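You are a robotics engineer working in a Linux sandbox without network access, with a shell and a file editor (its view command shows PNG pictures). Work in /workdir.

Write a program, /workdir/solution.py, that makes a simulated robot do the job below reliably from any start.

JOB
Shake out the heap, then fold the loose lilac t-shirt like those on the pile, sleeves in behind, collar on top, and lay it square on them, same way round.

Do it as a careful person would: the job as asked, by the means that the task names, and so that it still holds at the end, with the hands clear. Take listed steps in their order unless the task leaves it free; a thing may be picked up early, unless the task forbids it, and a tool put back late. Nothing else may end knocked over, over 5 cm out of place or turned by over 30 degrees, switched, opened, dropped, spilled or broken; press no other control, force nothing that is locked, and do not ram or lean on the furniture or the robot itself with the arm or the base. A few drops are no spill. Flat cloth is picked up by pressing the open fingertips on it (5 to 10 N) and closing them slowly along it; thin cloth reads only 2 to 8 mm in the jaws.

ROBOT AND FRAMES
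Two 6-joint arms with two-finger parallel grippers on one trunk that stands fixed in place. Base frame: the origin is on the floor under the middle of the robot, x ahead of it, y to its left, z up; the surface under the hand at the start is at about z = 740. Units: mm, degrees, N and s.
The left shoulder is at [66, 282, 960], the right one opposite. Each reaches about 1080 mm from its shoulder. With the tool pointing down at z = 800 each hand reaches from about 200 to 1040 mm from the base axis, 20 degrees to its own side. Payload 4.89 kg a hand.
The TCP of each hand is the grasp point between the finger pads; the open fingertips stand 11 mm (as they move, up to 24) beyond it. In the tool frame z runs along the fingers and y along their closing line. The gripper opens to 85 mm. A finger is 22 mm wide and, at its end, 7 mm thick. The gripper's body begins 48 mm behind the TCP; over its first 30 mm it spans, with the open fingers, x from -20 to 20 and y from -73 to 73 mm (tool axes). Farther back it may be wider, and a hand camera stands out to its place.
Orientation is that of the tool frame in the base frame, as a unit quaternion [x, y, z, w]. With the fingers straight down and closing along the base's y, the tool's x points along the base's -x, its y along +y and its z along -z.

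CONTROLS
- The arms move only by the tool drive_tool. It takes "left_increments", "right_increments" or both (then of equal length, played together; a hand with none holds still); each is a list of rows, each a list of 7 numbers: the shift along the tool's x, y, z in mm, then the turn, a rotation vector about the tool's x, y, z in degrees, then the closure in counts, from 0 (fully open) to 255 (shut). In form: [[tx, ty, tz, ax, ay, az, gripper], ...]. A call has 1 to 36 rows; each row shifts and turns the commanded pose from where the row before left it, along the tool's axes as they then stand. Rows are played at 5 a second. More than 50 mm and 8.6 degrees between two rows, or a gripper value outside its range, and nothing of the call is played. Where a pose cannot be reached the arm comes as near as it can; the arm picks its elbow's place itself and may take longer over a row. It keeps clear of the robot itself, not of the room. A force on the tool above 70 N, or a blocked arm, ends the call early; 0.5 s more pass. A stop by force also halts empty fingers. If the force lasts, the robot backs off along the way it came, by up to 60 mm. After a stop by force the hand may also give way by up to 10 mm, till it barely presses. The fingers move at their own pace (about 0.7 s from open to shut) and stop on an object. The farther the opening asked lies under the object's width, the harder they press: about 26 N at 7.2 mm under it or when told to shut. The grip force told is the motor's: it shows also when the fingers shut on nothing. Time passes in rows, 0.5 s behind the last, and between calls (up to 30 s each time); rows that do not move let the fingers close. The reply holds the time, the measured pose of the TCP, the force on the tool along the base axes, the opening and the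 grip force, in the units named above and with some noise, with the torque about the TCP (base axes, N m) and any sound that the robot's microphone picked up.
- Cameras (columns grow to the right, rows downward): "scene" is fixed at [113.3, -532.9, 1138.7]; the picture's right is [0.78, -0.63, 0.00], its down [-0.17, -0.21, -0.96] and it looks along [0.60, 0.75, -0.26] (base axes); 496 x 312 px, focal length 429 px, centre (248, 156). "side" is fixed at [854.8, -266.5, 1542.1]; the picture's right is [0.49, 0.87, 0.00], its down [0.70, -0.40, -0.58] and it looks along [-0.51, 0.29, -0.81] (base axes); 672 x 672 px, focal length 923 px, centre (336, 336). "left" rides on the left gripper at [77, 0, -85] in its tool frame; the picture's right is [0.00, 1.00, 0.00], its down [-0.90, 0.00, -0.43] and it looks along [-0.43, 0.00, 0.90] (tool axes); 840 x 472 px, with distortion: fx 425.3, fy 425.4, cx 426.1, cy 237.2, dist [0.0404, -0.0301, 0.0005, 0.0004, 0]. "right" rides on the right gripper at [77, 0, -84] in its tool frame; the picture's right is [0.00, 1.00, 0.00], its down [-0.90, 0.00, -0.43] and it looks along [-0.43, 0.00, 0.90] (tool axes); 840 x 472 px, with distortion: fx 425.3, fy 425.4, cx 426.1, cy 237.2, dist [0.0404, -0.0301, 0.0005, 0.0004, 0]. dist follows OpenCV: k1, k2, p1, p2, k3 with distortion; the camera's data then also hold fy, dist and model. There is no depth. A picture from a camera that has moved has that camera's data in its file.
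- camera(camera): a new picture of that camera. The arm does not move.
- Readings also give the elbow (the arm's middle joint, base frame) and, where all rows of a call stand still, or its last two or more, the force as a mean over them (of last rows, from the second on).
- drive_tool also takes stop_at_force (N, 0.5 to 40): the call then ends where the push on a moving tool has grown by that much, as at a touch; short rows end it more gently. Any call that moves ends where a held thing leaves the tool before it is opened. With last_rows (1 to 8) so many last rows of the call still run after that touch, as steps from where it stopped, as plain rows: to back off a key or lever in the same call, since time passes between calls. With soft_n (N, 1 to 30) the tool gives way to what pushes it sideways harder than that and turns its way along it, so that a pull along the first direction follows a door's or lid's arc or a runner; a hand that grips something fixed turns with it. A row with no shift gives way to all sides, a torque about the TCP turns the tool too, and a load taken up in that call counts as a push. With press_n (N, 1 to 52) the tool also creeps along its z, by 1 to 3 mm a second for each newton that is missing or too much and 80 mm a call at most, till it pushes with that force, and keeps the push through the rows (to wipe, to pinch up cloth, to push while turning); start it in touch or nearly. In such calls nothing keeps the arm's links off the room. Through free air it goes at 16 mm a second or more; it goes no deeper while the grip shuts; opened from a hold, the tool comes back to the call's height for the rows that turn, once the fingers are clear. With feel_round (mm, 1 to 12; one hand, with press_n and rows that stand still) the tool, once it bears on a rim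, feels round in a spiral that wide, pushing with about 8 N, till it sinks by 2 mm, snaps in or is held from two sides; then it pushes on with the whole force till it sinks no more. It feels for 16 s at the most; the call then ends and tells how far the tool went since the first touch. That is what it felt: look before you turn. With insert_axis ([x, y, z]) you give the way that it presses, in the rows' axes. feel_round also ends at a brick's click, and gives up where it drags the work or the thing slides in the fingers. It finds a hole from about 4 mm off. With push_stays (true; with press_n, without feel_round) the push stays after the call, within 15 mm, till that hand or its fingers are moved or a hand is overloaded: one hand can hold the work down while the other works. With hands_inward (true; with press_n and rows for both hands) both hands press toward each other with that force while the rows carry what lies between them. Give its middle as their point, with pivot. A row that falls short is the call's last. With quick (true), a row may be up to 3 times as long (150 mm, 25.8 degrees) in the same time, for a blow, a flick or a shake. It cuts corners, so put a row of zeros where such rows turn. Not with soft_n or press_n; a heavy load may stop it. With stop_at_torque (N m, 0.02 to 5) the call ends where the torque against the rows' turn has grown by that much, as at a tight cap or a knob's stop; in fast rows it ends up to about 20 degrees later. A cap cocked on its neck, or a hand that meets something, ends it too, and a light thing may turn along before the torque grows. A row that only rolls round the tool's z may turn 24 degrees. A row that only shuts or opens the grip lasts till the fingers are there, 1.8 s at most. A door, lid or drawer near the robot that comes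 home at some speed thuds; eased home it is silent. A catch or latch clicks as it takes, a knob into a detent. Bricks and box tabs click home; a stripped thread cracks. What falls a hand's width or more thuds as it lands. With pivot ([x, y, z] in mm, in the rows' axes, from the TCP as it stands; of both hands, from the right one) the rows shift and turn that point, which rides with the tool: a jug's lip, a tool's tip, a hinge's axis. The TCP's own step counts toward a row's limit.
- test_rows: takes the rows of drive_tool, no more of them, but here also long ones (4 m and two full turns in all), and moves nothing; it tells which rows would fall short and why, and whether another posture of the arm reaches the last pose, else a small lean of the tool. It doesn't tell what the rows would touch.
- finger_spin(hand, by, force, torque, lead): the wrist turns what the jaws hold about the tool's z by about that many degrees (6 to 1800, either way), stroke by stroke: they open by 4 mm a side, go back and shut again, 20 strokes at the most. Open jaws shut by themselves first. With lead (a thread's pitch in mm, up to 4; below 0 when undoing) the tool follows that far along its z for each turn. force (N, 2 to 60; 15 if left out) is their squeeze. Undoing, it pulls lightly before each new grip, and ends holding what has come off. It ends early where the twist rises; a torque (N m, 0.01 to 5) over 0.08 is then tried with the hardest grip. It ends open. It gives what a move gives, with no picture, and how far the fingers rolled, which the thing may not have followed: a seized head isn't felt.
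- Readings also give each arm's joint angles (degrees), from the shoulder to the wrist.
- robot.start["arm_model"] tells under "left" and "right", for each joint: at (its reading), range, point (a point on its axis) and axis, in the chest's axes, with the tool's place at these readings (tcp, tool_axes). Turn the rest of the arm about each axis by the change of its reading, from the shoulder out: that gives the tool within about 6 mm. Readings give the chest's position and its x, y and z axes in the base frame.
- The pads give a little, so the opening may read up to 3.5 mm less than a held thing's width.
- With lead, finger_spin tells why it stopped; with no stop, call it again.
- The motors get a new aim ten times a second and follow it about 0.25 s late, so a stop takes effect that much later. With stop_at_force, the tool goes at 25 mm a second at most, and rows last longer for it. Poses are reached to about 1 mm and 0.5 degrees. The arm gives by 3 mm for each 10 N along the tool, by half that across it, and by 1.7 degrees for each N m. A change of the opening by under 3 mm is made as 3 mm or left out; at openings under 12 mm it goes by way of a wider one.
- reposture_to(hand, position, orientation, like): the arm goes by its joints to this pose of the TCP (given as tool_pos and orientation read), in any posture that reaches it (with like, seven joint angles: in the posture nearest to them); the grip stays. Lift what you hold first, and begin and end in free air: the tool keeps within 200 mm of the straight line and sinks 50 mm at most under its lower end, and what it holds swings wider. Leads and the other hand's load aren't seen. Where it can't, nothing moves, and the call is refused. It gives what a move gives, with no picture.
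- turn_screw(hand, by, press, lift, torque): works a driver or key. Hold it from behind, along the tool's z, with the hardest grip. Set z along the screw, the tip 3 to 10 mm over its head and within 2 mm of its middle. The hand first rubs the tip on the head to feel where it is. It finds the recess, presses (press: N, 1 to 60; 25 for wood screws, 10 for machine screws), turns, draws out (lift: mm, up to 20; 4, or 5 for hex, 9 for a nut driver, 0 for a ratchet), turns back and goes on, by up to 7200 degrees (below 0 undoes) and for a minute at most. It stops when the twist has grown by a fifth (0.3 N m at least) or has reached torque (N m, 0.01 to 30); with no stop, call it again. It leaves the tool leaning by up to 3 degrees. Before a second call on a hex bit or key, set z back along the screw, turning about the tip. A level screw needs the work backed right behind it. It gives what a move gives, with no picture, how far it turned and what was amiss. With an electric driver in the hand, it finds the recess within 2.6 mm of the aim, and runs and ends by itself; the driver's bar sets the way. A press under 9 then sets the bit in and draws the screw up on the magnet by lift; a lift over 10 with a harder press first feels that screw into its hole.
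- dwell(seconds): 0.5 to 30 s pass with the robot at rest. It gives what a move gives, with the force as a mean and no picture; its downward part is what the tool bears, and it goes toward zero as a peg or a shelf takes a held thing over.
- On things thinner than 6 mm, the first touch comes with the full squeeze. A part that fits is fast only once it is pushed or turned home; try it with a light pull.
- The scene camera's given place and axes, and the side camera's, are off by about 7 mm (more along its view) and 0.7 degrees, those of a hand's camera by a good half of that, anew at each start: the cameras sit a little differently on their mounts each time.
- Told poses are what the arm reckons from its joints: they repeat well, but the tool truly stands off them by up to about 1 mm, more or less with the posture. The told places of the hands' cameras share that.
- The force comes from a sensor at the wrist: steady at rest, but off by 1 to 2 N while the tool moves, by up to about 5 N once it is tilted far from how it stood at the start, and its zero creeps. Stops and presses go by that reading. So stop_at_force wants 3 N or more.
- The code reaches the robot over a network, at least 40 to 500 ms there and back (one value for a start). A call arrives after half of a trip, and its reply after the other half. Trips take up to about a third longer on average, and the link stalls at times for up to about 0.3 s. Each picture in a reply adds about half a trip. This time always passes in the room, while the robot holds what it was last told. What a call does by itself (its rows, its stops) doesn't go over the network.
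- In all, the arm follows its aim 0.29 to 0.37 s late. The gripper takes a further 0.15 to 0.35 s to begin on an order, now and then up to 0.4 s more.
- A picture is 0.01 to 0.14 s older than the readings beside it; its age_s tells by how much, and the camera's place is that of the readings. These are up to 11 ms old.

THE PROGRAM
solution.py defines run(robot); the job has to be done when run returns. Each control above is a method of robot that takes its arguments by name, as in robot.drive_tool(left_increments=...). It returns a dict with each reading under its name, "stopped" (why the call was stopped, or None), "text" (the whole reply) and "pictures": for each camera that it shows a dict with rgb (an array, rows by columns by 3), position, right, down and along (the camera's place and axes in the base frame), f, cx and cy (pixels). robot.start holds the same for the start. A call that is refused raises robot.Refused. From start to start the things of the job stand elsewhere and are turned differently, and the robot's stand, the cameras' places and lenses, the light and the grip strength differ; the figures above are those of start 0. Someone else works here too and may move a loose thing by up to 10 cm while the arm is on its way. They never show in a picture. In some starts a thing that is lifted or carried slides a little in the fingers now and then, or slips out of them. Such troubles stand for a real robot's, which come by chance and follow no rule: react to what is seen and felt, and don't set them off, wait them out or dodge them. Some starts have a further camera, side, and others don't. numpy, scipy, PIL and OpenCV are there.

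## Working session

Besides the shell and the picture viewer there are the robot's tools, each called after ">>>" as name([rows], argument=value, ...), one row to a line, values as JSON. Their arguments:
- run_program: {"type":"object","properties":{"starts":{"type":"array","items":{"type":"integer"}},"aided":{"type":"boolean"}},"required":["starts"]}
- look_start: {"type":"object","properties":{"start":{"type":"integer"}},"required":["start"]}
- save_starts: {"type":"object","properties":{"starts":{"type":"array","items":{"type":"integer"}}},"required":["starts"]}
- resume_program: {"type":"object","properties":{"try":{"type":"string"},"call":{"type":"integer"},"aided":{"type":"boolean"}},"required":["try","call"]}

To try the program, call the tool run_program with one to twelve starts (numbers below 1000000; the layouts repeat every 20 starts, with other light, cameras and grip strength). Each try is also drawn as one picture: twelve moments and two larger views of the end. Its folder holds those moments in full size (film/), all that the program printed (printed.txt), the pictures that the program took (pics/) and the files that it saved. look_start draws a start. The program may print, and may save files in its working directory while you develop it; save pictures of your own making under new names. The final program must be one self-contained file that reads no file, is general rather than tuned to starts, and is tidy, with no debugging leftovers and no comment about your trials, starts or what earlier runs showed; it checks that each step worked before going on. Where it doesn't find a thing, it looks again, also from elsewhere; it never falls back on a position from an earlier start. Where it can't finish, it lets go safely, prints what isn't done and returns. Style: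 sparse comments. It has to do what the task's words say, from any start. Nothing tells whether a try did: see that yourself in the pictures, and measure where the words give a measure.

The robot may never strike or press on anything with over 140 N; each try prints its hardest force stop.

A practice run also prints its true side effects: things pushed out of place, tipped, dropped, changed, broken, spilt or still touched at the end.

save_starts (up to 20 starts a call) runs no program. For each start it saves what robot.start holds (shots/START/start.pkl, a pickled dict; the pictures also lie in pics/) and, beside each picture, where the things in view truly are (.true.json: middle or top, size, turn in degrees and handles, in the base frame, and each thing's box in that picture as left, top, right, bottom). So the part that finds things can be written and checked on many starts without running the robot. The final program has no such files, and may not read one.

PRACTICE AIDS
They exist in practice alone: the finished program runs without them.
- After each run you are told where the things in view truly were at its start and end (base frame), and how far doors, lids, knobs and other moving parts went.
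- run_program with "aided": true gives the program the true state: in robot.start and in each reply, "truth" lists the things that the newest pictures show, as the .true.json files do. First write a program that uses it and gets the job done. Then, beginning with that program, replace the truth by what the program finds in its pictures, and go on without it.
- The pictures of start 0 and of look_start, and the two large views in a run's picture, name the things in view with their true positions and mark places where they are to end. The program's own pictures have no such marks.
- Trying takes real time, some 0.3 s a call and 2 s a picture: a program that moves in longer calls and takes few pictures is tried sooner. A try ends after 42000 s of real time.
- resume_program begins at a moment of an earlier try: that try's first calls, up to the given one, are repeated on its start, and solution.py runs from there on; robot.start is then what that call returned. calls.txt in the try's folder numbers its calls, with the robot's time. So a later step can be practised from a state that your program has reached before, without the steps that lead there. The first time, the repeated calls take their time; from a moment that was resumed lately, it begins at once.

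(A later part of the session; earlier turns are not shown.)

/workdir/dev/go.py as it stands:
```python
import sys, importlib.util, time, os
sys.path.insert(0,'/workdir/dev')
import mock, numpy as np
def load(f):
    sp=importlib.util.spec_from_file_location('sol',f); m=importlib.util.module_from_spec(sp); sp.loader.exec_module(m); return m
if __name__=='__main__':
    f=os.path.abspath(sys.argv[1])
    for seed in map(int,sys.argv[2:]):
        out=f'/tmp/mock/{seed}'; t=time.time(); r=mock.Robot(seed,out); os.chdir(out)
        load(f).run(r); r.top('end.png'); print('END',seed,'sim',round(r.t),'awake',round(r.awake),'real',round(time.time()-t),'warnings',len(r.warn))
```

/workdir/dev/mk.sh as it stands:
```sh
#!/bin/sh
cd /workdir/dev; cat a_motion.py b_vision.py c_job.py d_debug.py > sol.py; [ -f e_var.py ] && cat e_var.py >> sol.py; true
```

```bash
cd /workdir/dev; cat b_vision.py
```

```text
RES = 2.0
CORNER = np.array([100.0, -900.0])
GRID = np.stack(np.meshgrid(np.arange(CORNER[0], 1250, RES), np.arange(CORNER[1], 900, RES), indexing="ij"), -1)
LILAC = np.array([0.10, 0.24])  # log(R/G) and log(B/G) of the cloth, less those of the table
RIB_PERIOD = 12.9

Table = namedtuple("Table", "near far right")
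Pile = namedtuple("Pile", "frame length width")
Corner = namedtuple("Corner", "tip inward angle")


def project(pic, points):
    d = points - pic["position"]
    z = np.maximum(d @ pic["along"], 1e-3)
    x, y = np.clip(d @ pic["right"] / z, -9, 9), np.clip(d @ pic["down"] / z, -9, 9)
    k1, k2, p1, p2, k3 = pic.get("dist", np.zeros(5))
    r2 = np.minimum(x * x + y * y, 1.7)
    s = 1 + r2 * (k1 + r2 * (k2 + r2 * k3))
    x, y = x * s + 2 * p1 * x * y + p2 * (r2 + 2 * x * x), y * s + p1 * (r2 + 2 * y * y) + 2 * p2 * x * y
    return np.stack([pic["f"] * x + pic["cx"], pic.get("fy", pic["f"]) * y + pic["cy"]], -1)


def blur(image, mm):
    return cv2.GaussianBlur(image.astype(np.float32), (0, 0), mm / RES)


def disc(mm):
    n = 2 * int(round(mm / RES)) + 1
    return cv2.getStructuringElement(cv2.MORPH_ELLIPSE, (n, n))


def grown(mask, mm):
    return (cv2.dilate if mm > 0 else cv2.erode)(mask.astype(np.uint8), disc(abs(mm))) > 0


def sample(image, points):
    ij = ((np.asarray(points) - CORNER) / RES).astype(np.float32)
    flat = ij.reshape(-1, ij.shape[-2], 2)
    return cv2.remap(image.astype(np.float32), flat[..., 1], flat[..., 0], cv2.INTER_LINEAR).reshape(ij.shape[:-1])


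def patches(mask, least=4000):
    """The connected parts of a mask that cover so many square mm, the largest first."""
    n, labels, stats, _ = cv2.connectedComponentsWithStats(mask.astype(np.uint8))
    order = 1 + np.argsort(-stats[1:, cv2.CC_STAT_AREA])
    return [labels == i for i in order if stats[i, cv2.CC_STAT_AREA] * RES ** 2 >= least]


class View:
    """A hand camera's picture, mapped onto a level plane above the table."""

    def __init__(self, pic, height, white=None):
        uv = project(pic, np.dstack([GRID, np.full(GRID.shape[:2], TABLE + height)])).astype(np.float32)
        pixels_per_cell = RES * pic["f"] / (pic["position"][2] - TABLE)
        rgb = cv2.GaussianBlur(pic["rgb"].astype(np.float32), (0, 0), max(0.3, 0.4 * pixels_per_cell))
        log = np.log(cv2.remap(rgb, uv[..., 0], uv[..., 1], cv2.INTER_LINEAR) + 4)
        self.shade = log.mean(-1)
        tint = blur(log[..., [0, 2]] - log[..., [1]], 2)
        middle = (np.abs(GRID - [680, 100]) < [260, 520]).all(-1) & (self.shade > 3)
        level = np.percentile(self.shade[middle], 80) if middle.any() else 5.0
        if white is None:
            bright = tint[middle & (self.shade > level - 0.15)]
            white = np.median(bright[bright @ LILAC < np.percentile(bright @ LILAC, 10) + 0.4 * LILAC @ LILAC], 0)
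        self.pic, self.white = pic, white
        tint -= white
        self.seen = ~grown(self.shade < level - 1.3, 4)
        lilac = (tint @ LILAC > 0.5 * LILAC @ LILAC) & (tint[..., 0] > -0.02) & (self.shade > level - 1.7)
        self.lilac = grown(grown(lilac, -3), 3)
        self.bare = (norm(tint) < 0.12) & (self.shade > level - 0.6)
        inner = grown(self.lilac, -4).astype(np.float32)
        self.detail = inner * (blur(self.shade, 1.2) - blur(self.shade * inner, 7) / (blur(inner, 7) + 1e-6))

    def ribs(self, centre, radius=30):
        """Heading of the knit's ribs, which run from hem to collar, and their contrast."""
        near = (norm(GRID - centre) < radius) & (self.detail != 0)
        if near.sum() < 60:
            return 0.0, 0.0
        angles = np.arange(0, 180, 4)
        phase = GRID[near] @ toward(angles + 90) * 2 * np.pi / RIB_PERIOD
        wave = 2 * np.abs(np.clip(self.detail[near], -0.04, 0.04) @ np.exp(1j * phase)) / near.sum()
        return angles[wave.argmax()], wave.max()


def find_table(view):
    top = view.bare | view.lilac
    band = (GRID[0, :, 1] > -380) & (GRID[0, :, 1] < 100)
    rows = GRID[top[:, band].mean(1) > 0.4, 0, 0]
    if len(rows) < 200:
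        return None
    band = (GRID[:, 0, 0] > rows[0] + 100) & (GRID[:, 0, 0] < rows[0] + 400)
    columns = GRID[0, top[band].mean(0) > 0.6, 1]
    return Table(rows[0], rows[-1], columns[0])


def extents(points, step=6.0):
    """For strips across the first coordinate: its value and the least and greatest second coordinate."""
    index = ((points[:, 0] - points[:, 0].min()) // step).astype(int)
    low, high = np.full(index.max() + 1, np.inf), np.full(index.max() + 1, -np.inf)
    np.minimum.at(low, index, points[:, 1])
    np.maximum.at(high, index, points[:, 1])
    kept = np.isfinite(low)
    return (points[:, 0].min() + step * (np.nonzero(kept)[0] + 0.5)), low[kept] - RES / 2, high[kept] + RES / 2


def line_through(x, y):
    """Slope and offset of a line that a few stray points do not bend."""
    i, j = np.triu_indices(len(x), max(1, len(x) // 3))
    slope = np.median((y[j] - y[i]) / (x[j] - x[i]))
    return slope, np.median(y - slope * x)


def centre_line(points, frame, start, end, share=0.5):
    """The frame, moved onto the line that lies this share of the way from the cloth's right edge to its left one."""
    for _ in range(2):
        ahead, low, high = extents(frame.local(points))
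        part = (ahead > start) & (ahead < end)
        if part.sum() < 8:
            raise Setback("the shirt is not where it was laid")
        slope, offset = line_through(ahead[part], (low + share * (high - low))[part])
        frame = Frame(frame.point(0, offset), frame.angle + np.degrees(np.arctan(slope)))
    return frame


def find_pile(view):
    """The neat oblong among the lilac patches; its frame stands mid-way along its near edge."""
    found = []
    for patch in patches(view.lilac, 60000):
        points = GRID[patch]
        centre, sides, angle = cv2.minAreaRect(points.astype(np.float32))
        frame = Frame(centre, wrap(angle + 90 * (sides[1] > sides[0]), 180))
        if patch.sum() * RES ** 2 < 0.84 * sides[0] * sides[1] or not 1.15 < max(sides) / min(sides) < 1.55:
            continue
        frame = centre_line(points, frame, -0.42 * max(sides), 0.3 * max(sides))
        local = frame.local(points)
        ahead, low, high = extents(local)
        width = np.median(high - low)
        across, near, far = extents(local[:, ::-1])
        start = np.median(near[np.abs(across) < 0.4 * width])
        found.append(Pile(Frame(frame.point(start), frame.angle), np.percentile(far, 95) - start, width))
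    return max(found, key=lambda pile: pile.frame.origin[1], default=None)


def footprint(pile, margin):
    local = pile.frame.local(GRID) - [pile.length / 2, 0]
    return (np.abs(local) < np.array([pile.length, pile.width]) / 2 + margin).all(-1)


def outline(mask):
    """Points every 2 mm round the mask, counter-clockwise."""
    contours = cv2.findContours((blur(mask, 2) > 0.5).astype(np.uint8), cv2.RETR_EXTERNAL, cv2.CHAIN_APPROX_NONE)[0]
    points = CORNER + RES * max(contours, key=len)[:, 0, ::-1]
    if cv2.contourArea(points.astype(np.float32), True) < 0:
        points = points[::-1]
    points = sum(np.roll(points, k, 0) for k in (-2, -1, 0, 1, 2)) / 5
    way = np.concatenate([[0], np.cumsum(norm(np.diff(points, axis=0)))])
    return np.stack([np.interp(np.arange(0, way[-1], 2), way, points[:, k]) for k in (0, 1)], -1)


def find_corners(mask):
    """The tips of the mask's outline."""
    points = outline(mask)
    before, after = np.roll(points, 20, 0) - points, np.roll(points, -20, 0) - points
    angles = np.degrees(np.arctan2(after[:, 0] * before[:, 1] - after[:, 1] * before[:, 0],
                                   (after * before).sum(1))) % 360
    return [Corner(points[i], unit(unit(before[i]) + unit(after[i])), angles[i]) for i in np.nonzero(angles < 140)[0]
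            if angles[i] == angles[np.arange(i - 18, i + 19) % len(points)].min()]


def into_cloth(mask, place):
    """The way from a place at the cloth's edge toward the bulk of it nearby."""
    near = GRID[mask & (norm(GRID - place) < 70)]
    return unit(near.mean(0) - place) if len(near) else np.zeros(2)


def hem_between(view, mask, start, end):
    """Whether a straight edge as long as the hem runs across the ribs from start to end, the cloth to its left."""
    way = unit(end - start)
    line = np.linspace(start + 50 * way, end - 50 * way, 20)
    inside, outside = (sample(mask, line + side * left_of(way)) > 0.5 for side in (32, -24))
    if not 380 < norm(end - start) < 530 or not inside.all() or outside.any():
        return False
    return abs(wrap(view.ribs(line.mean(0) + 70 * left_of(way), 50)[0] - heading(way), 180)) > 62


def shift_between(view, mask, place):
    """How far the cloth round place lies in this view from where the mask has it."""
    i, j = ((place - CORNER) / RES).astype(int)
    half, search = 45, 55
    pad = half + search
    window = np.pad(view.seen * (2.0 * view.lilac - 1), pad)[i + search:i + pad + half, j + search:j + pad + half]
    before = np.pad(2.0 * mask - 1, pad, constant_values=-1)[i:i + 2 * pad, j:j + 2 * pad]
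    if np.abs(window).mean() < 0.2:
        return np.zeros(2)
    fit = cv2.matchTemplate(before.astype(np.float32), window.astype(np.float32), cv2.TM_CCORR) / np.abs(window).sum()
    shifts = RES * (search - np.stack(np.indices(fit.shape), -1))
    return shifts.reshape(-1, 2)[np.argmax(fit - 0.002 * norm(shifts))]


def neckline(view, frame):
    """Contrast of the front's deep collar band at the frame's origin, which is at the collar; it points to the hem."""
    turn = np.radians(np.linspace(-62, 62, 42))
    shade = blur(view.shade, 1.5)
    shifts = np.stack(np.meshgrid(np.arange(-24, 25, 3), np.arange(-30, 31, 4)), -1).reshape(-1, 1, 2)
    best = -np.inf
    for half_width in (70, 80, 90):
        for lean in (-12, 0, 12):
            axes = Frame(frame.origin, frame.angle + lean).axes
            rings = [sample(shade, frame.origin + (shifts + np.stack(
                [10 + (88 + d) * np.cos(turn), (half_width + d) * np.sin(turn)], -1)) @ axes)
                for d in (-15, -10, -5, 6, 11, 16)]
            step = (np.mean(rings[3:], 0) - np.mean(rings[:3], 0)).reshape(-1, 7, 6).mean(-1)
            best = max(best, np.sort(step, axis=1)[:, 1].max())
    return best
```

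```bash
cd /workdir/dev; sed -n 293,382p c_job.py; cat g1.py; cat st.py | head -220
```

```text
    def for_hands(self, a, b):
        """Two corners in the order of the hands that can take them, or None."""
        for pair in sorted([(a, b), (b, a)], key=lambda pair: -arms_apart(pair[0].tip, pair[1].tip)):
            reach = min(max(best_tilt(h, at(c.tip + inset * c.inward, 0))[1] for inset in (20, 40)) for h, c in zip(HANDS, pair))
            if arms_apart(pair[0].tip, pair[1].tip) > 170 and reach > 3:
                return pair
        return None

    def corners(self):
        return [c for c in find_corners(self.shirt) if c.tip[0] < self.table.far - 25]

    def hem_corners(self):
        corners = [c for c in self.corners() if c.angle < 122]
        pairs = [(a, b) for a in corners for b in corners
                 if a is not b and a.angle + b.angle < 222 and hem_between(self.view, self.shirt, a.tip, b.tip)]
        self.note("corners", self.corners(), len(pairs))
        pair = min(pairs, key=lambda pair: abs(norm(pair[0].tip - pair[1].tip) - HEM_WIDTH), default=None)
        return pair and self.for_hands(*pair)

    def spread_corners(self):
        """The tip that hung lowest in the last hold, and the end of that hold that lies farther from it."""
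        line = frame_between(*self.laid)
        lowest = max(self.corners(), key=lambda c: line.local(c.tip)[0] - c.angle / 2, default=None)
        if lowest is None or line.local(lowest.tip)[0] < 230:
            return None
        place = max(self.laid, key=lambda p: norm(p - lowest.tip))
        ends = [c for c in self.corners() if norm(c.tip - place) < 130]
        return ends and self.for_hands(lowest, min(ends, key=lambda c: norm(c.tip - place) + c.angle))

    def take(self, pair, square):
        """Pinches two corners; returns how far they lie apart."""
        across, spots = frame_between(pair[0].tip, pair[1].tip).angle, {}
        for h, c in zip(HANDS, pair):
            inset = next((d for d in (20, 30) if best_tilt(h, at(c.tip + d * c.inward, 0))[1] > 3), 40)
            place, yaw = self.tip_spot(h, c.tip, c.inward, across - 90 * SIDE[h], inset)
            spots[h] = place, across - 90 * SIDE[h] if square else yaw
        self.pinch(spots)
        self.laid = None
        return norm(pair[0].tip - pair[1].tip)

    def open_further(self, fussy):
        """One more hold and lay; returns the shirt's middle line once it lies open, face down, its collar toward the robot."""
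        hem = self.hem_corners()
        spread = self.laid and self.spread_corners()
        if hem:
            self.take(hem, True)
            width = self.hold_up(416)
            if 395 < width < 505:
                frame = self.lay_far(width)
                self.survey()
                frame, length, edges = self.lying(frame)
                contrast = neckline(self.view, frame)
                self.note("flat", frame.origin, frame.angle, length, contrast, edges[2][::10].round(), edges[1][::10].round())
                if contrast > 0.06:
                    # Shaken out from this sleeve, the same holds leave the other face up.
                    tip = frame.point(edges[0][edges[2][:60].argmax()], edges[2][:60].max())
                    self.shake_out((tip, into_cloth(self.shirt, tip)))
                elif length > 630 and (min(edges[2].max(), -edges[1].min()) > 248 or not fussy):
                    return frame
            else:
                self.lay_near(width)
        elif spread:
            self.lay_near(self.hold_up(max(self.take(spread, False) - 30, 400)))
        else:
            self.shake_out()
        return None

    def open_out(self):
        if self.arms.holds("right"):
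            self.shake_out()
        for turn in range(10):
            frame = self.on_fresh_look(self.open_further, turn < 3)
            if frame:
                return frame
        raise Setback("the shirt would not lie open")

    def on_fresh_look(self, step, argument, height=4):
        """Runs a step from a new survey, and once more if the shirt was moved while the hands were on their way."""
        if self.touched:
            self.survey(height)
        try:
            return step(argument)
        except Moved:
            self.note("moved")
            self.survey(height)
            return step(argument)

    # Folding

    def lying(self, frame, by_right_edge=False):
import sys, os, time
sys.path.insert(0,'/workdir/dev')
import mock, numpy as np
from go import load
seed=int(sys.argv[1]); up=int(sys.argv[2])
out=f'/tmp/mock/'+os.environ.get('O','a'); t=time.time()
near=mock.NEAR[seed%20]
pc,pa=mock.pile_of(seed%20); y=min(-60,pc[1]-200-352); print('pile',pc,np.degrees(pa),y)
r=mock.Robot(seed,out,flat=((near+50,y),0,up)); os.chdir(out)
m=load('/workdir/dev/sol.py')
init=m.Job.__init__
def ini(self,robot):
    init(self,robot); self.middle=y
m.Job.__init__=ini
for a in sys.argv[3:]:
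    k,v=a.split('='); setattr(m.Job,k,eval(v))
nt=m.Job.note; tops=[]
def note(self,*w):
    if w[0] in ('survey','inspect'): tops.append(r.top(None)[:,90:] if w[0]=='survey' else r.top(None)[:,:570])
    if w[0] not in ('pressed','pinched','taut','corners','survey'): nt(self,*w)
    if w[0]==os.environ.get('F'): r.fine=2
    if w[0]=='setback': raise m.Quit()
m.Job.note=note
m.run(r)
if os.environ.get('F'): r.sheet('/workdir/dev/m_%s.png'%os.environ['O'])
import cv2; cv2.imwrite('tops.png',np.hstack([cv2.resize(t,None,fx=.55,fy=.55,interpolation=cv2.INTER_AREA) for t in tops[1:]])[...,::-1]); r.top('end.png'); print('END',seed,'sim',round(r.t),'awake',round(r.awake),'real',round(time.time()-t),'warnings',len(r.warn))
import sys,cv2,numpy as np
ims=[cv2.imread(f'/tmp/mock/{k}/tops.png') for k in sys.argv[1:]]
W=max(i.shape[1] for i in ims)
cv2.imwrite('/workdir/dev/m.png',np.vstack([np.pad(i,((0,2),(0,W-i.shape[1]),(0,0))) for i in ims]))
```

```bash
cd /workdir; nproc
```

```text
2
```

```bash
cd /workdir/dev; ./mk.sh; (O=a timeout 560 python3 g1.py 5 1 > /tmp/a.txt 2>&1 &) ; O=b timeout 560 python3 g1.py 7 1 > /tmp/b.txt 2>&1; sleep 5; cut -c1-260 /tmp/a.txt; echo; cut -c1-260 /tmp/b.txt; python3 st.py a b
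```

```text
pile [484. 405.] 5.0 -147.0
key 7746 None
8 t5 r2 shift left [ 6. -2.]
9 t5 r2 shift right [ 4. -4.]
12 t11 r3 closing | l [313. 72. 743.] gap 14.0 grip 0 F [ 0.3 -0.5 6.2] r [ 310. -371. 744.] gap 14.0 grip 0 F [ 0.4 -0.5 6.4]
17 t21 r12 hem hold 454 | truth [[295, 91, 742], [295, -385, 742], [805, 205, 742], [805, -499, 742]] neck [976.0, -147.0, 742.0] open 0 top 742.0
24 t34 r19 flat [259.6 -87.9] 0.289 657 0.00159 [ 81. 195. 234. 230. 230. 227. 229. 231. 233. 234. 234. 236.] [ -79. -205. -278. -280. -246. -229. -229. -231. -231. -234. -234. -236.]
26 t37 r20 shift left [12. 2.]
27 t37 r20 shift right [4. 0.]
30 t42 r21 closing | l [916. 137. 748.] gap 14.0 grip 0 F [ 0. -2. 5.4] r [ 910. -306. 748.] gap 14.0 grip 0 F [-0.1 2. 6.2]
35 t52 r29 hem hold 422 | truth [[914, 141, 746], [916, -310, 746], [441, 32, 746], [384, -329, 746]] neck [275.0, -86.0, 742.0] open 0 top 762.4162074721756
42 t66 r37 flat [264. -97.] 0 672 0.00231 [ 78. 186. 200. 304. 294. 228. 228. 230. 232. 232. 228. 214.] [ -82. -208. -276. -284. -250. -230. -230. -232. -232. -232. -232. -234.]
44 t69 r38 shift left [10. -4.]
45 t69 r38 shift right [ 0. -2.]
48 t74 r39 closing | l [920. 103. 751.] gap 14.0 grip 0 F [-1.3 -0.3 4.3] r [372. 82. 753.] gap 14.0 grip 0 F [-0.2 -1.1 4.5]
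55 t84 r42 half [254. -83.] 3.51e-15 [230.2 129. ] [ 72. 160. 174. 254. 250. 194. 184. 172. 162. 150. 138. 128.] [ -88. -210. -278. -286. -252. -230. -232. -232. -232. -232. -232. -224.]
55 t84 r42 setback the first side did not fold over | 
QUIT
END 5 sim 84 awake 47 real 42 warnings 0

pile [581. 535.] 2.0 -60
key 9015 None
8 t6 r2 shift left [ 4. -8.]
9 t6 r2 shift right [-2. -6.]
12 t11 r3 closing | l [364. 158. 743.] gap 14.0 grip 0 F [ 0.3 -0.3 5.8] r [ 358. -281. 743.] gap 14.0 grip 0 F [0.2 0.2 5.8]
17 t22 r11 hem hold 454 | truth [[345, 178, 742], [345, -298, 742], [855, 292, 742], [855, -412, 742]] neck [1026.0, -60.0, 742.0] open 0 top 742.0
24 t35 r18 flat [314. -13.] 0 662 0.00106 [ 82. 208. 276. 272. 248. 230. 230. 232. 234. 234. 236. 196.] [ -80. -206. -276. -272. -248. -228. -230. -232. -232. -234. -236. -240.]
26 t38 r19 shift left [ 2. -4.]
27 t38 r19 shift right [6. 6.]
30 t44 r20 closing | l [953. 207. 751.] gap 14.0 grip 0 F [-1.5 -1.6 4.1] r [429. 245. 750.] gap 14.0 grip 0 F [-0. -2.1 4.5]
37 t53 r23 half [316. 7.] 3.47e-15 [160.3 124.7] [ 72. 166. 160. 156. 150. 146. 142. 140. 136. 134. 122. 116.] [ -88. -214. -282. -280. -252. -230. -232. -232. -232. -232. -232. -234.]
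39 t56 r24 shift right [ 2. -2.]
40 t56 r24 shift left [ 18. -22.]
43 t62 r25 closing | l [ 443. -272. 750.] gap 14.0 grip 0 F [-0.1 1.2 4.2] r [ 950. -213. 749.] gap 14.0 grip 0 F [-1.2 0.9 4.7]
50 t71 r29 strip left 518 2.99 [ 72. 154. 152. 148. 144. 142. 138. 138. 136. 134. 122. 116.] [ -89. -149. -149. -147. -145. -142. -140. -138. -136. -132. -128. -126.]
50 t71 r29 strip left 518 2.99 [ 72. 154. 152. 148. 144. 142. 138. 138. 136. 134. 122. 116.] [ -89. -149. -149. -147. -145. -142. -140. -138. -136. -132. -128. -126.]
50 t71 r29 DOUBT the strip is not as wide as the pile
52 t73 r29 shift left [ 2. -10.]
53 t73 r29 shift right [-2. -4.]
56 t79 r30 closing | l [366. 122. 748.] gap 14.0 grip 0 F [ 0.5 -0.1 5.2] r [ 348. -123. 751.] gap 14.0 grip 0 F [0.2 0.7 6.4]
59 t83 r35 across 656 40.8 438 505 5.99 | l [ 408. 129. 1120.] gap 3.2 grip 26 F [ 0.6 -2.2 -1. ] r [ 406. -133. 1120.] gap 3.2 grip 26 F [-0.1 2.3 0.2]
65 t92 r39 packet 344 0.0173 [126. 162. 164. 166. 165. 163. 161. 161. 157. 151.] [ -72. -147. -163. -167. -167. -165. -161. -158. -146. -142.] [69. 19. 10. -0. -2. -1. -0. 2. 2. -3. 1. 60.]
65 t92 r39 DOUBT the folded shirt is not like those on the pile
67 t95 r39 shift left [ 2. -12.]
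68 t95 r39 shift right [-2. -2.]
71 t100 r41 closing | l [523. 112. 752.] gap 14.0 grip 0 F [ 0.3 -0.7 7.1] r [ 517. -104. 757.] gap 14.0 grip 0 F [-0. 0.4 7.4]
77 t109 r45 closing | l [536. 108. 749.] gap 14.0 grip 0 F [ 0.3 -0.7 7.3] r [529. -98. 749.] gap 14.0 grip 0 F [0.2 0.2 6.6]
82 t119 r58 hanging {l:[ 33.9 109.3] r:[ 37.7 -96.6]} 344 128 330 [-56. -8.] | l [ 368. 634. 1145.] gap 3.2 grip 26 F [-0.1 -3.9 -0.9] r [ 381. 428. 1144.] gap 3.2 grip 26 F [ 1.4 8. -0.6]
85 t124 r64 scene
87 t126 r67 landed | l [379. 629. 796.] gap 3.2 grip 26 F [ 0. -1.5 0.3] r [392. 423. 796.] gap 3.2 grip 26 F [1.2 1.2 0.1]
91 t131 r68 inspect [[-10.4 18. ] [ 39. 32.6]] 0.0914 [0.0136 0.0151 0.0207 0.0195 0.0199 0.0175] [342.3 517.5] 2.75 348 272 | truth [[509, 607, 796], [505, 446, 804], [567, 581, 792], [500, 439, 798]] neck [680.0, 525.0, 781.0] open 0 top 814.3129172707181 co
91 t131 r68 scene
92 t131 r68 setback the shirt sticks out over the pile | 
QUIT
END 7 sim 132 awake 64 real 68 warnings 0
```

View /workdir/dev/m.png

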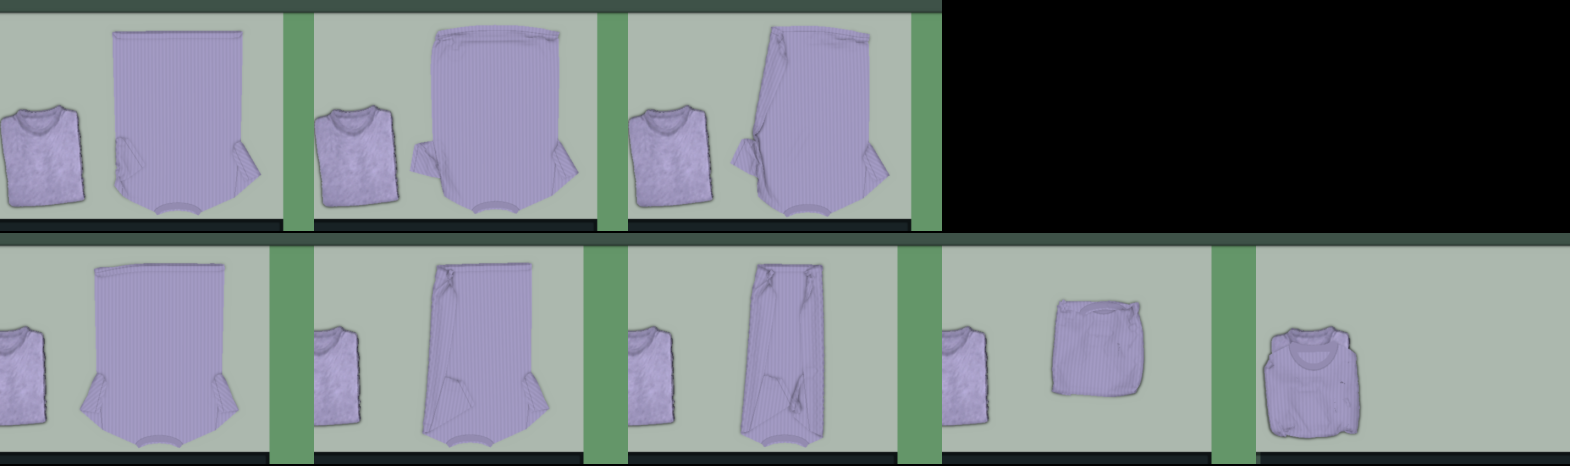

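```bash
cd /workdir; ls runs | tr '\n' ' '; echo; ls runs/013_start5; cut -c1-330 runs/013_start5/printed.txt
```

```text
002_start0 003_start0 004_start1 004_start10 004_start12 004_start13 004_start16 004_start17 004_start18 004_start2 004_start3 004_start5 004_start7 004_start9 005_start0 005_start13 005_start15 005_start19 005_start4 005_start7 006_start0 007_start0 007_start1 007_start13 007_start16 007_start4 007_start7 008_start0 008_start1 008_start13 008_start16 008_start4 008_start7 009_start0 010_start13 011_start0 011_start1 011_start13 011_start16 011_start4 011_start7 012_start16 013_start0 013_start12 013_start13 013_start5 013_start7 013_start9 014_start0 014_start1 014_start13 014_start4 014_start5 014_start9 015_start9 016_start0 016_start12 016_start13 016_start14 016_start15 016_start16 016_start18 016_start19 016_start2 016_start3 016_start4 016_start7 017_start0 017_start11 017_start13 017_start17 017_start5 017_start8 
calls.txt
film
film.png
pics
printed.txt
solution.py
key 7746 {'longer': 6, 'grip_kind': 'fold', 'grip_opening': 46}
6 t5 r20 survey | truth [[406, 44, 744], [510, 71, 742], [419, -73, 752], [431, 112, 741]] neck [609.0, 21.0, 745.0] open 0.12 top 884.0
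6 t5 r20 corners [(408 34 119) (434 -91 102) (589 -42 112) (655 111 112) (586 168 123) (413 120 136)] 0
6 t5 r20 tip [434. -92.]
9 t13 r268 pressed {r:0.3} | r [448. -72. 739.] gap 56.4 grip 0 F [ 0. -0.1 1.2]
10 t15 r414 pressed {r:0.3} | r [448. -72. 738.] gap 56.8 grip 2 F [-1.2 -0.7 6.6]
11 t18 r571 pinched | r [448. -72. 743.] gap 6.4 grip 18 F [-0.3 1.1 5.7]
15 t32 r1701 trail [ 605.5 -109.3] 730 | truth [[627, -113, 742], [597, -295, 763], [516, -539, 1043], [540, -251, 741]] neck [487.0, -503.0, 774.0] open 0.2 top 1076.0
18 t39 r2377 pressed {l:-0.1} | l [ 610. -130. 739.] gap 46.8 grip 1 F [-0.3 0.3 6.8] r [ 533. -537. 1049.] gap 6.0 grip 18 F [-0.5 0. -0.4]
19 t42 r2700 pinched | l [ 611. -130. 742.] gap 4.0 grip 30 F [0.9 0.2 5.7] r [ 533. -537. 1049.] gap 6.0 grip 18 F [-0.4 0. -0.6]
21 t48 r3315 taut 672 0.35
22 t50 r3494 taut 704 0.55
23 t52 r3635 taut 736 0.8
24 t53 r3753 taut 768 2.05
30 t68 r4787 survey | truth [[356, 201, 742], [583, -94, 742], [338, -572, 752], [731, -80, 741]] neck [603.0, -420.0, 742.0] open 0.6 top 778.0
30 t68 r4787 corners [(348 -589 50) (565 -486 126) (674 -381 128) (742 -65 110) (647 -34 118) (353 207 82) (301 -453 124)] 0
32 t73 r4800 shift left [0. 6.]
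33 t73 r4804 shift right [-2. 12.]
35 t79 r4945 pressed {l:-0.3 r:-0.4} | l [725. -69. 740.] gap 46.8 grip 1 F [-0.8 0.2 6.4] r [ 343. -558. 738.] gap 46.8 grip 1 F [-0.8 1.7 7.7]
36 t85 r5346 pinched | l [725. -69. 742.] gap 4.4 grip 5 F [-0.6 0.8 5.9] r [ 342. -557. 740.] gap 3.6 grip 30 F [0.7 0.3 3.7]
38 t90 r5625 taut 628 2.22e-16
39 t92 r5695 taut 660 0.3
40 t94 r5782 taut 692 1.35
41 t95 r5858 taut 724 3.95
47 t109 r6390 survey | truth [[827, 79, 742], [829, -397, 743], [331, -525, 754], [359, 154, 748]] neck [438.0, -199.0, 759.0] open 0.75 top 775.0
47 t109 r6390 corners [(327 -531 70) (426 -478 124) (833 -397 101) (836 66 93) (438 107 107) (354 173 64)] 1
49 t113 r6399 shift left [-4. 10.]
50 t113 r6402 shift right [0. 8.]
52 t118 r6497 pressed {l:0.8 r:1.3} | l [820. 63. 740.] gap 46.8 grip 2 F [-0.8 0.3 5.8] r [ 820. -376. 740.] gap 46.4 grip 2 F [-1.3 0. 5.8]
53 t120 r6577 pinched | l [820. 62. 742.] gap 2.4 grip 30 F [-1.9 -0.1 7.4] r [ 820. -375. 743.] gap 3.2 grip 30 F [-0.8 -0.1 5.7]
55 t125 r6768 taut 432 0.35
56 t127 r6839 taut 464 1.4
57 t129 r6932 taut 496 4.05
58 t132 r7087 hem hold 470 | truth [[827, 79, 742], [829, -397, 743], [331, -525, 754], [359, 154, 748]] neck [438.0, -199.0, 759.0] open 0.75 top 775.0
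63 t145 r7596 survey | truth [[926, 154, 742], [942, -325, 747], [379, -363, 741], [365, 136, 741]] neck [281.0, -122.0, 742.0] open 0.91 top 769.0
63 t145 r7596 flat [ 270.9 -120.4] 2.39 666 0.019 [-61. 209. 299. 282. 264. 239. 239. 238. 238. 237. 239. 238.] [ -91. -231. -304. -280. -261. -237. -238. -238. -239. -237. -238. -242.]
65 t150 r7607 shift left [-8. 2.]
66 t150 r7610 shift right [ 6. 12.]
68 t154 r7744 pressed {l:0.6 r:1.1} | l [897. 133. 747.] gap 41.6 grip 0 F [-1.5 -0.8 1.4] r [376. 182. 749.] gap 42.4 grip 0 F [-1.6 -0.2 3.8]
69 t157 r7846 pressed {l:0.6 r:1.1} | l [898. 133. 746.] gap 42.0 grip 0 F [-1.3 -0.8 3.7] r [376. 183. 749.] gap 42.4 grip 1 F [-1.6 -1.2 5.5]
70 t159 r7945 pinched | l [898. 133. 747.] gap 2.4 grip 30 F [-1.6 -1.2 5.5] r [377. 182. 750.] gap 3.6 grip 30 F [-0.5 -0.9 5.9]
76 t171 r8478 survey | truth [[935, -17, 764], [945, -294, 748], [390, -356, 741], [368, -66, 757]] neck [283.0, -115.0, 742.0] open 0.7 top 779.0
76 t171 r8478 half 23.5 [121.4 127.5] [ 79. 145. 143. 144. 144. 149. 149. 150. 150. 149. 149. 144.] [ -81. -209. -296. -274. -251. -221. -220. -216. -213. -209. -208. -210.]
78 t176 r8489 shift right [6. 8.]
79 t176 r8492 shift left [2. 0.]
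81 t182 r8653 pressed {r:0.3 l:1} | l [ 395. -387. 748.] gap 42.4 grip 1 F [-0.9 -0.7 5.3] r [ 928. -281. 748.] gap 41.6 grip 0 F [-1.3 0.4 0.8]
82 t184 r8784 pressed {r:0.3 l:1} | l [ 395. -388. 748.] gap 42.4 grip 1 F [-1.2 -0.3 5.5] r [ 929. -282. 747.] gap 42.0 grip 0 F [-2.4 0.7 4.6]
83 t186 r8886 pinched | l [ 396. -387. 750.] gap 2.4 grip 30 F [ 0.9 -0.6 6.8] r [ 929. -281. 748.] gap 3.2 grip 30 F [-1.8 1.1 6. ]
89 t196 r9309 survey | truth [[935, -19, 760], [942, -196, 767], [380, -213, 755], [369, -70, 757]] neck [283.0, -116.0, 742.0] open 0.54 top 779.0
89 t196 r9309 strip left 62 6.15 [-62. 140. 137. 137. 137. 139. 141. 142. 144. 146. 148. 148.] [ -86. -128. -134. -137. -139. -141. -143. -143. -144. -144. -140. -132.]
91 t201 r9320 shift left [-4. 6.]
92 t201 r9324 shift right [0. 6.]
94 t206 r9454 pressed {l:-0.1 r:0} | l [299. 7. 741.] gap 48.4 grip 1 F [-0.9 0.8 5. ] r [ 307. -220. 741.] gap 48.8 grip 0 F [-0.6 0.1 5.5]
95 t209 r9754 pinched | l [299. 6. 744.] gap 5.2 grip 30 F [0.4 0.1 5.8] r [ 307. -219. 744.] gap 4.4 grip 30 F [0.7 1.5 5.5]
97 t212 r9994 across 671 29.3 450 491 | l [ 351. 9. 1118.] gap 4.8 grip 29 F [-0.2 -0.4 -0.7] r [ 357. -219. 1118.] gap 4.0 grip 30 F [-0.5 0.6 -0.7]
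103 t224 r10771 survey | truth [[743, -34, 749], [753, -196, 743], [658, -214, 750], [654, -25, 749]] neck [796.0, -108.0, 743.0] open 0.29 top 790.0
103 t224 r10771 packet 352 24.8 {l:[356.8 124. ] r:[ 310.8 -126. ]} [ 85. 143. 147. 149. 149. 149. 137. 97.] [ -93. -141. -147. -149. -149. -149. -145. -107.] 0.106
105 t229 r10784 shift left [-2. 10.]
106 t229 r10787 shift right [2. 4.]
108 t235 r11154 pressed {l:0 r:-0.4} | l [467. 17. 745.] gap 46.4 grip 0 F [-0.9 0.7 4.3] r [ 470. -224. 746.] gap 46.0 grip 1 F [-1.3 0. 4.3]
109 t237 r11350 pinched | l [467. 16. 746.] gap 2.0 grip 30 F [-1.3 0.6 7.2] r [ 470. -225. 750.] gap 6.4 grip 30 F [ 0.3 -1.5 12.7]
110 t244 r11796 hanging 0 | l [ 653. 543. 1135.] gap 1.6 grip 31 F [-0.3 -0.4 -0.3] r [ 670. 301. 1132.] gap 5.6 grip 30 F [-1.7 -0.8 0.5]
112 t249 r12072 scene
116 t255 r12357 inspect | truth [[596, 592, 748], [614, 324, 785], [583, 332, 786], [576, 575, 782]] neck [679.0, 382.0, 768.0] open 0.34 top 819.0 corners [[319.0, 522.0, 785.0], [327.0, 255.0, 795.0], [647.0, 246.0, 791.0], [630.0, 618.0, 777.0]] centre [496.0, 412.0, 790.0]
116 t255 r12357 scene
```

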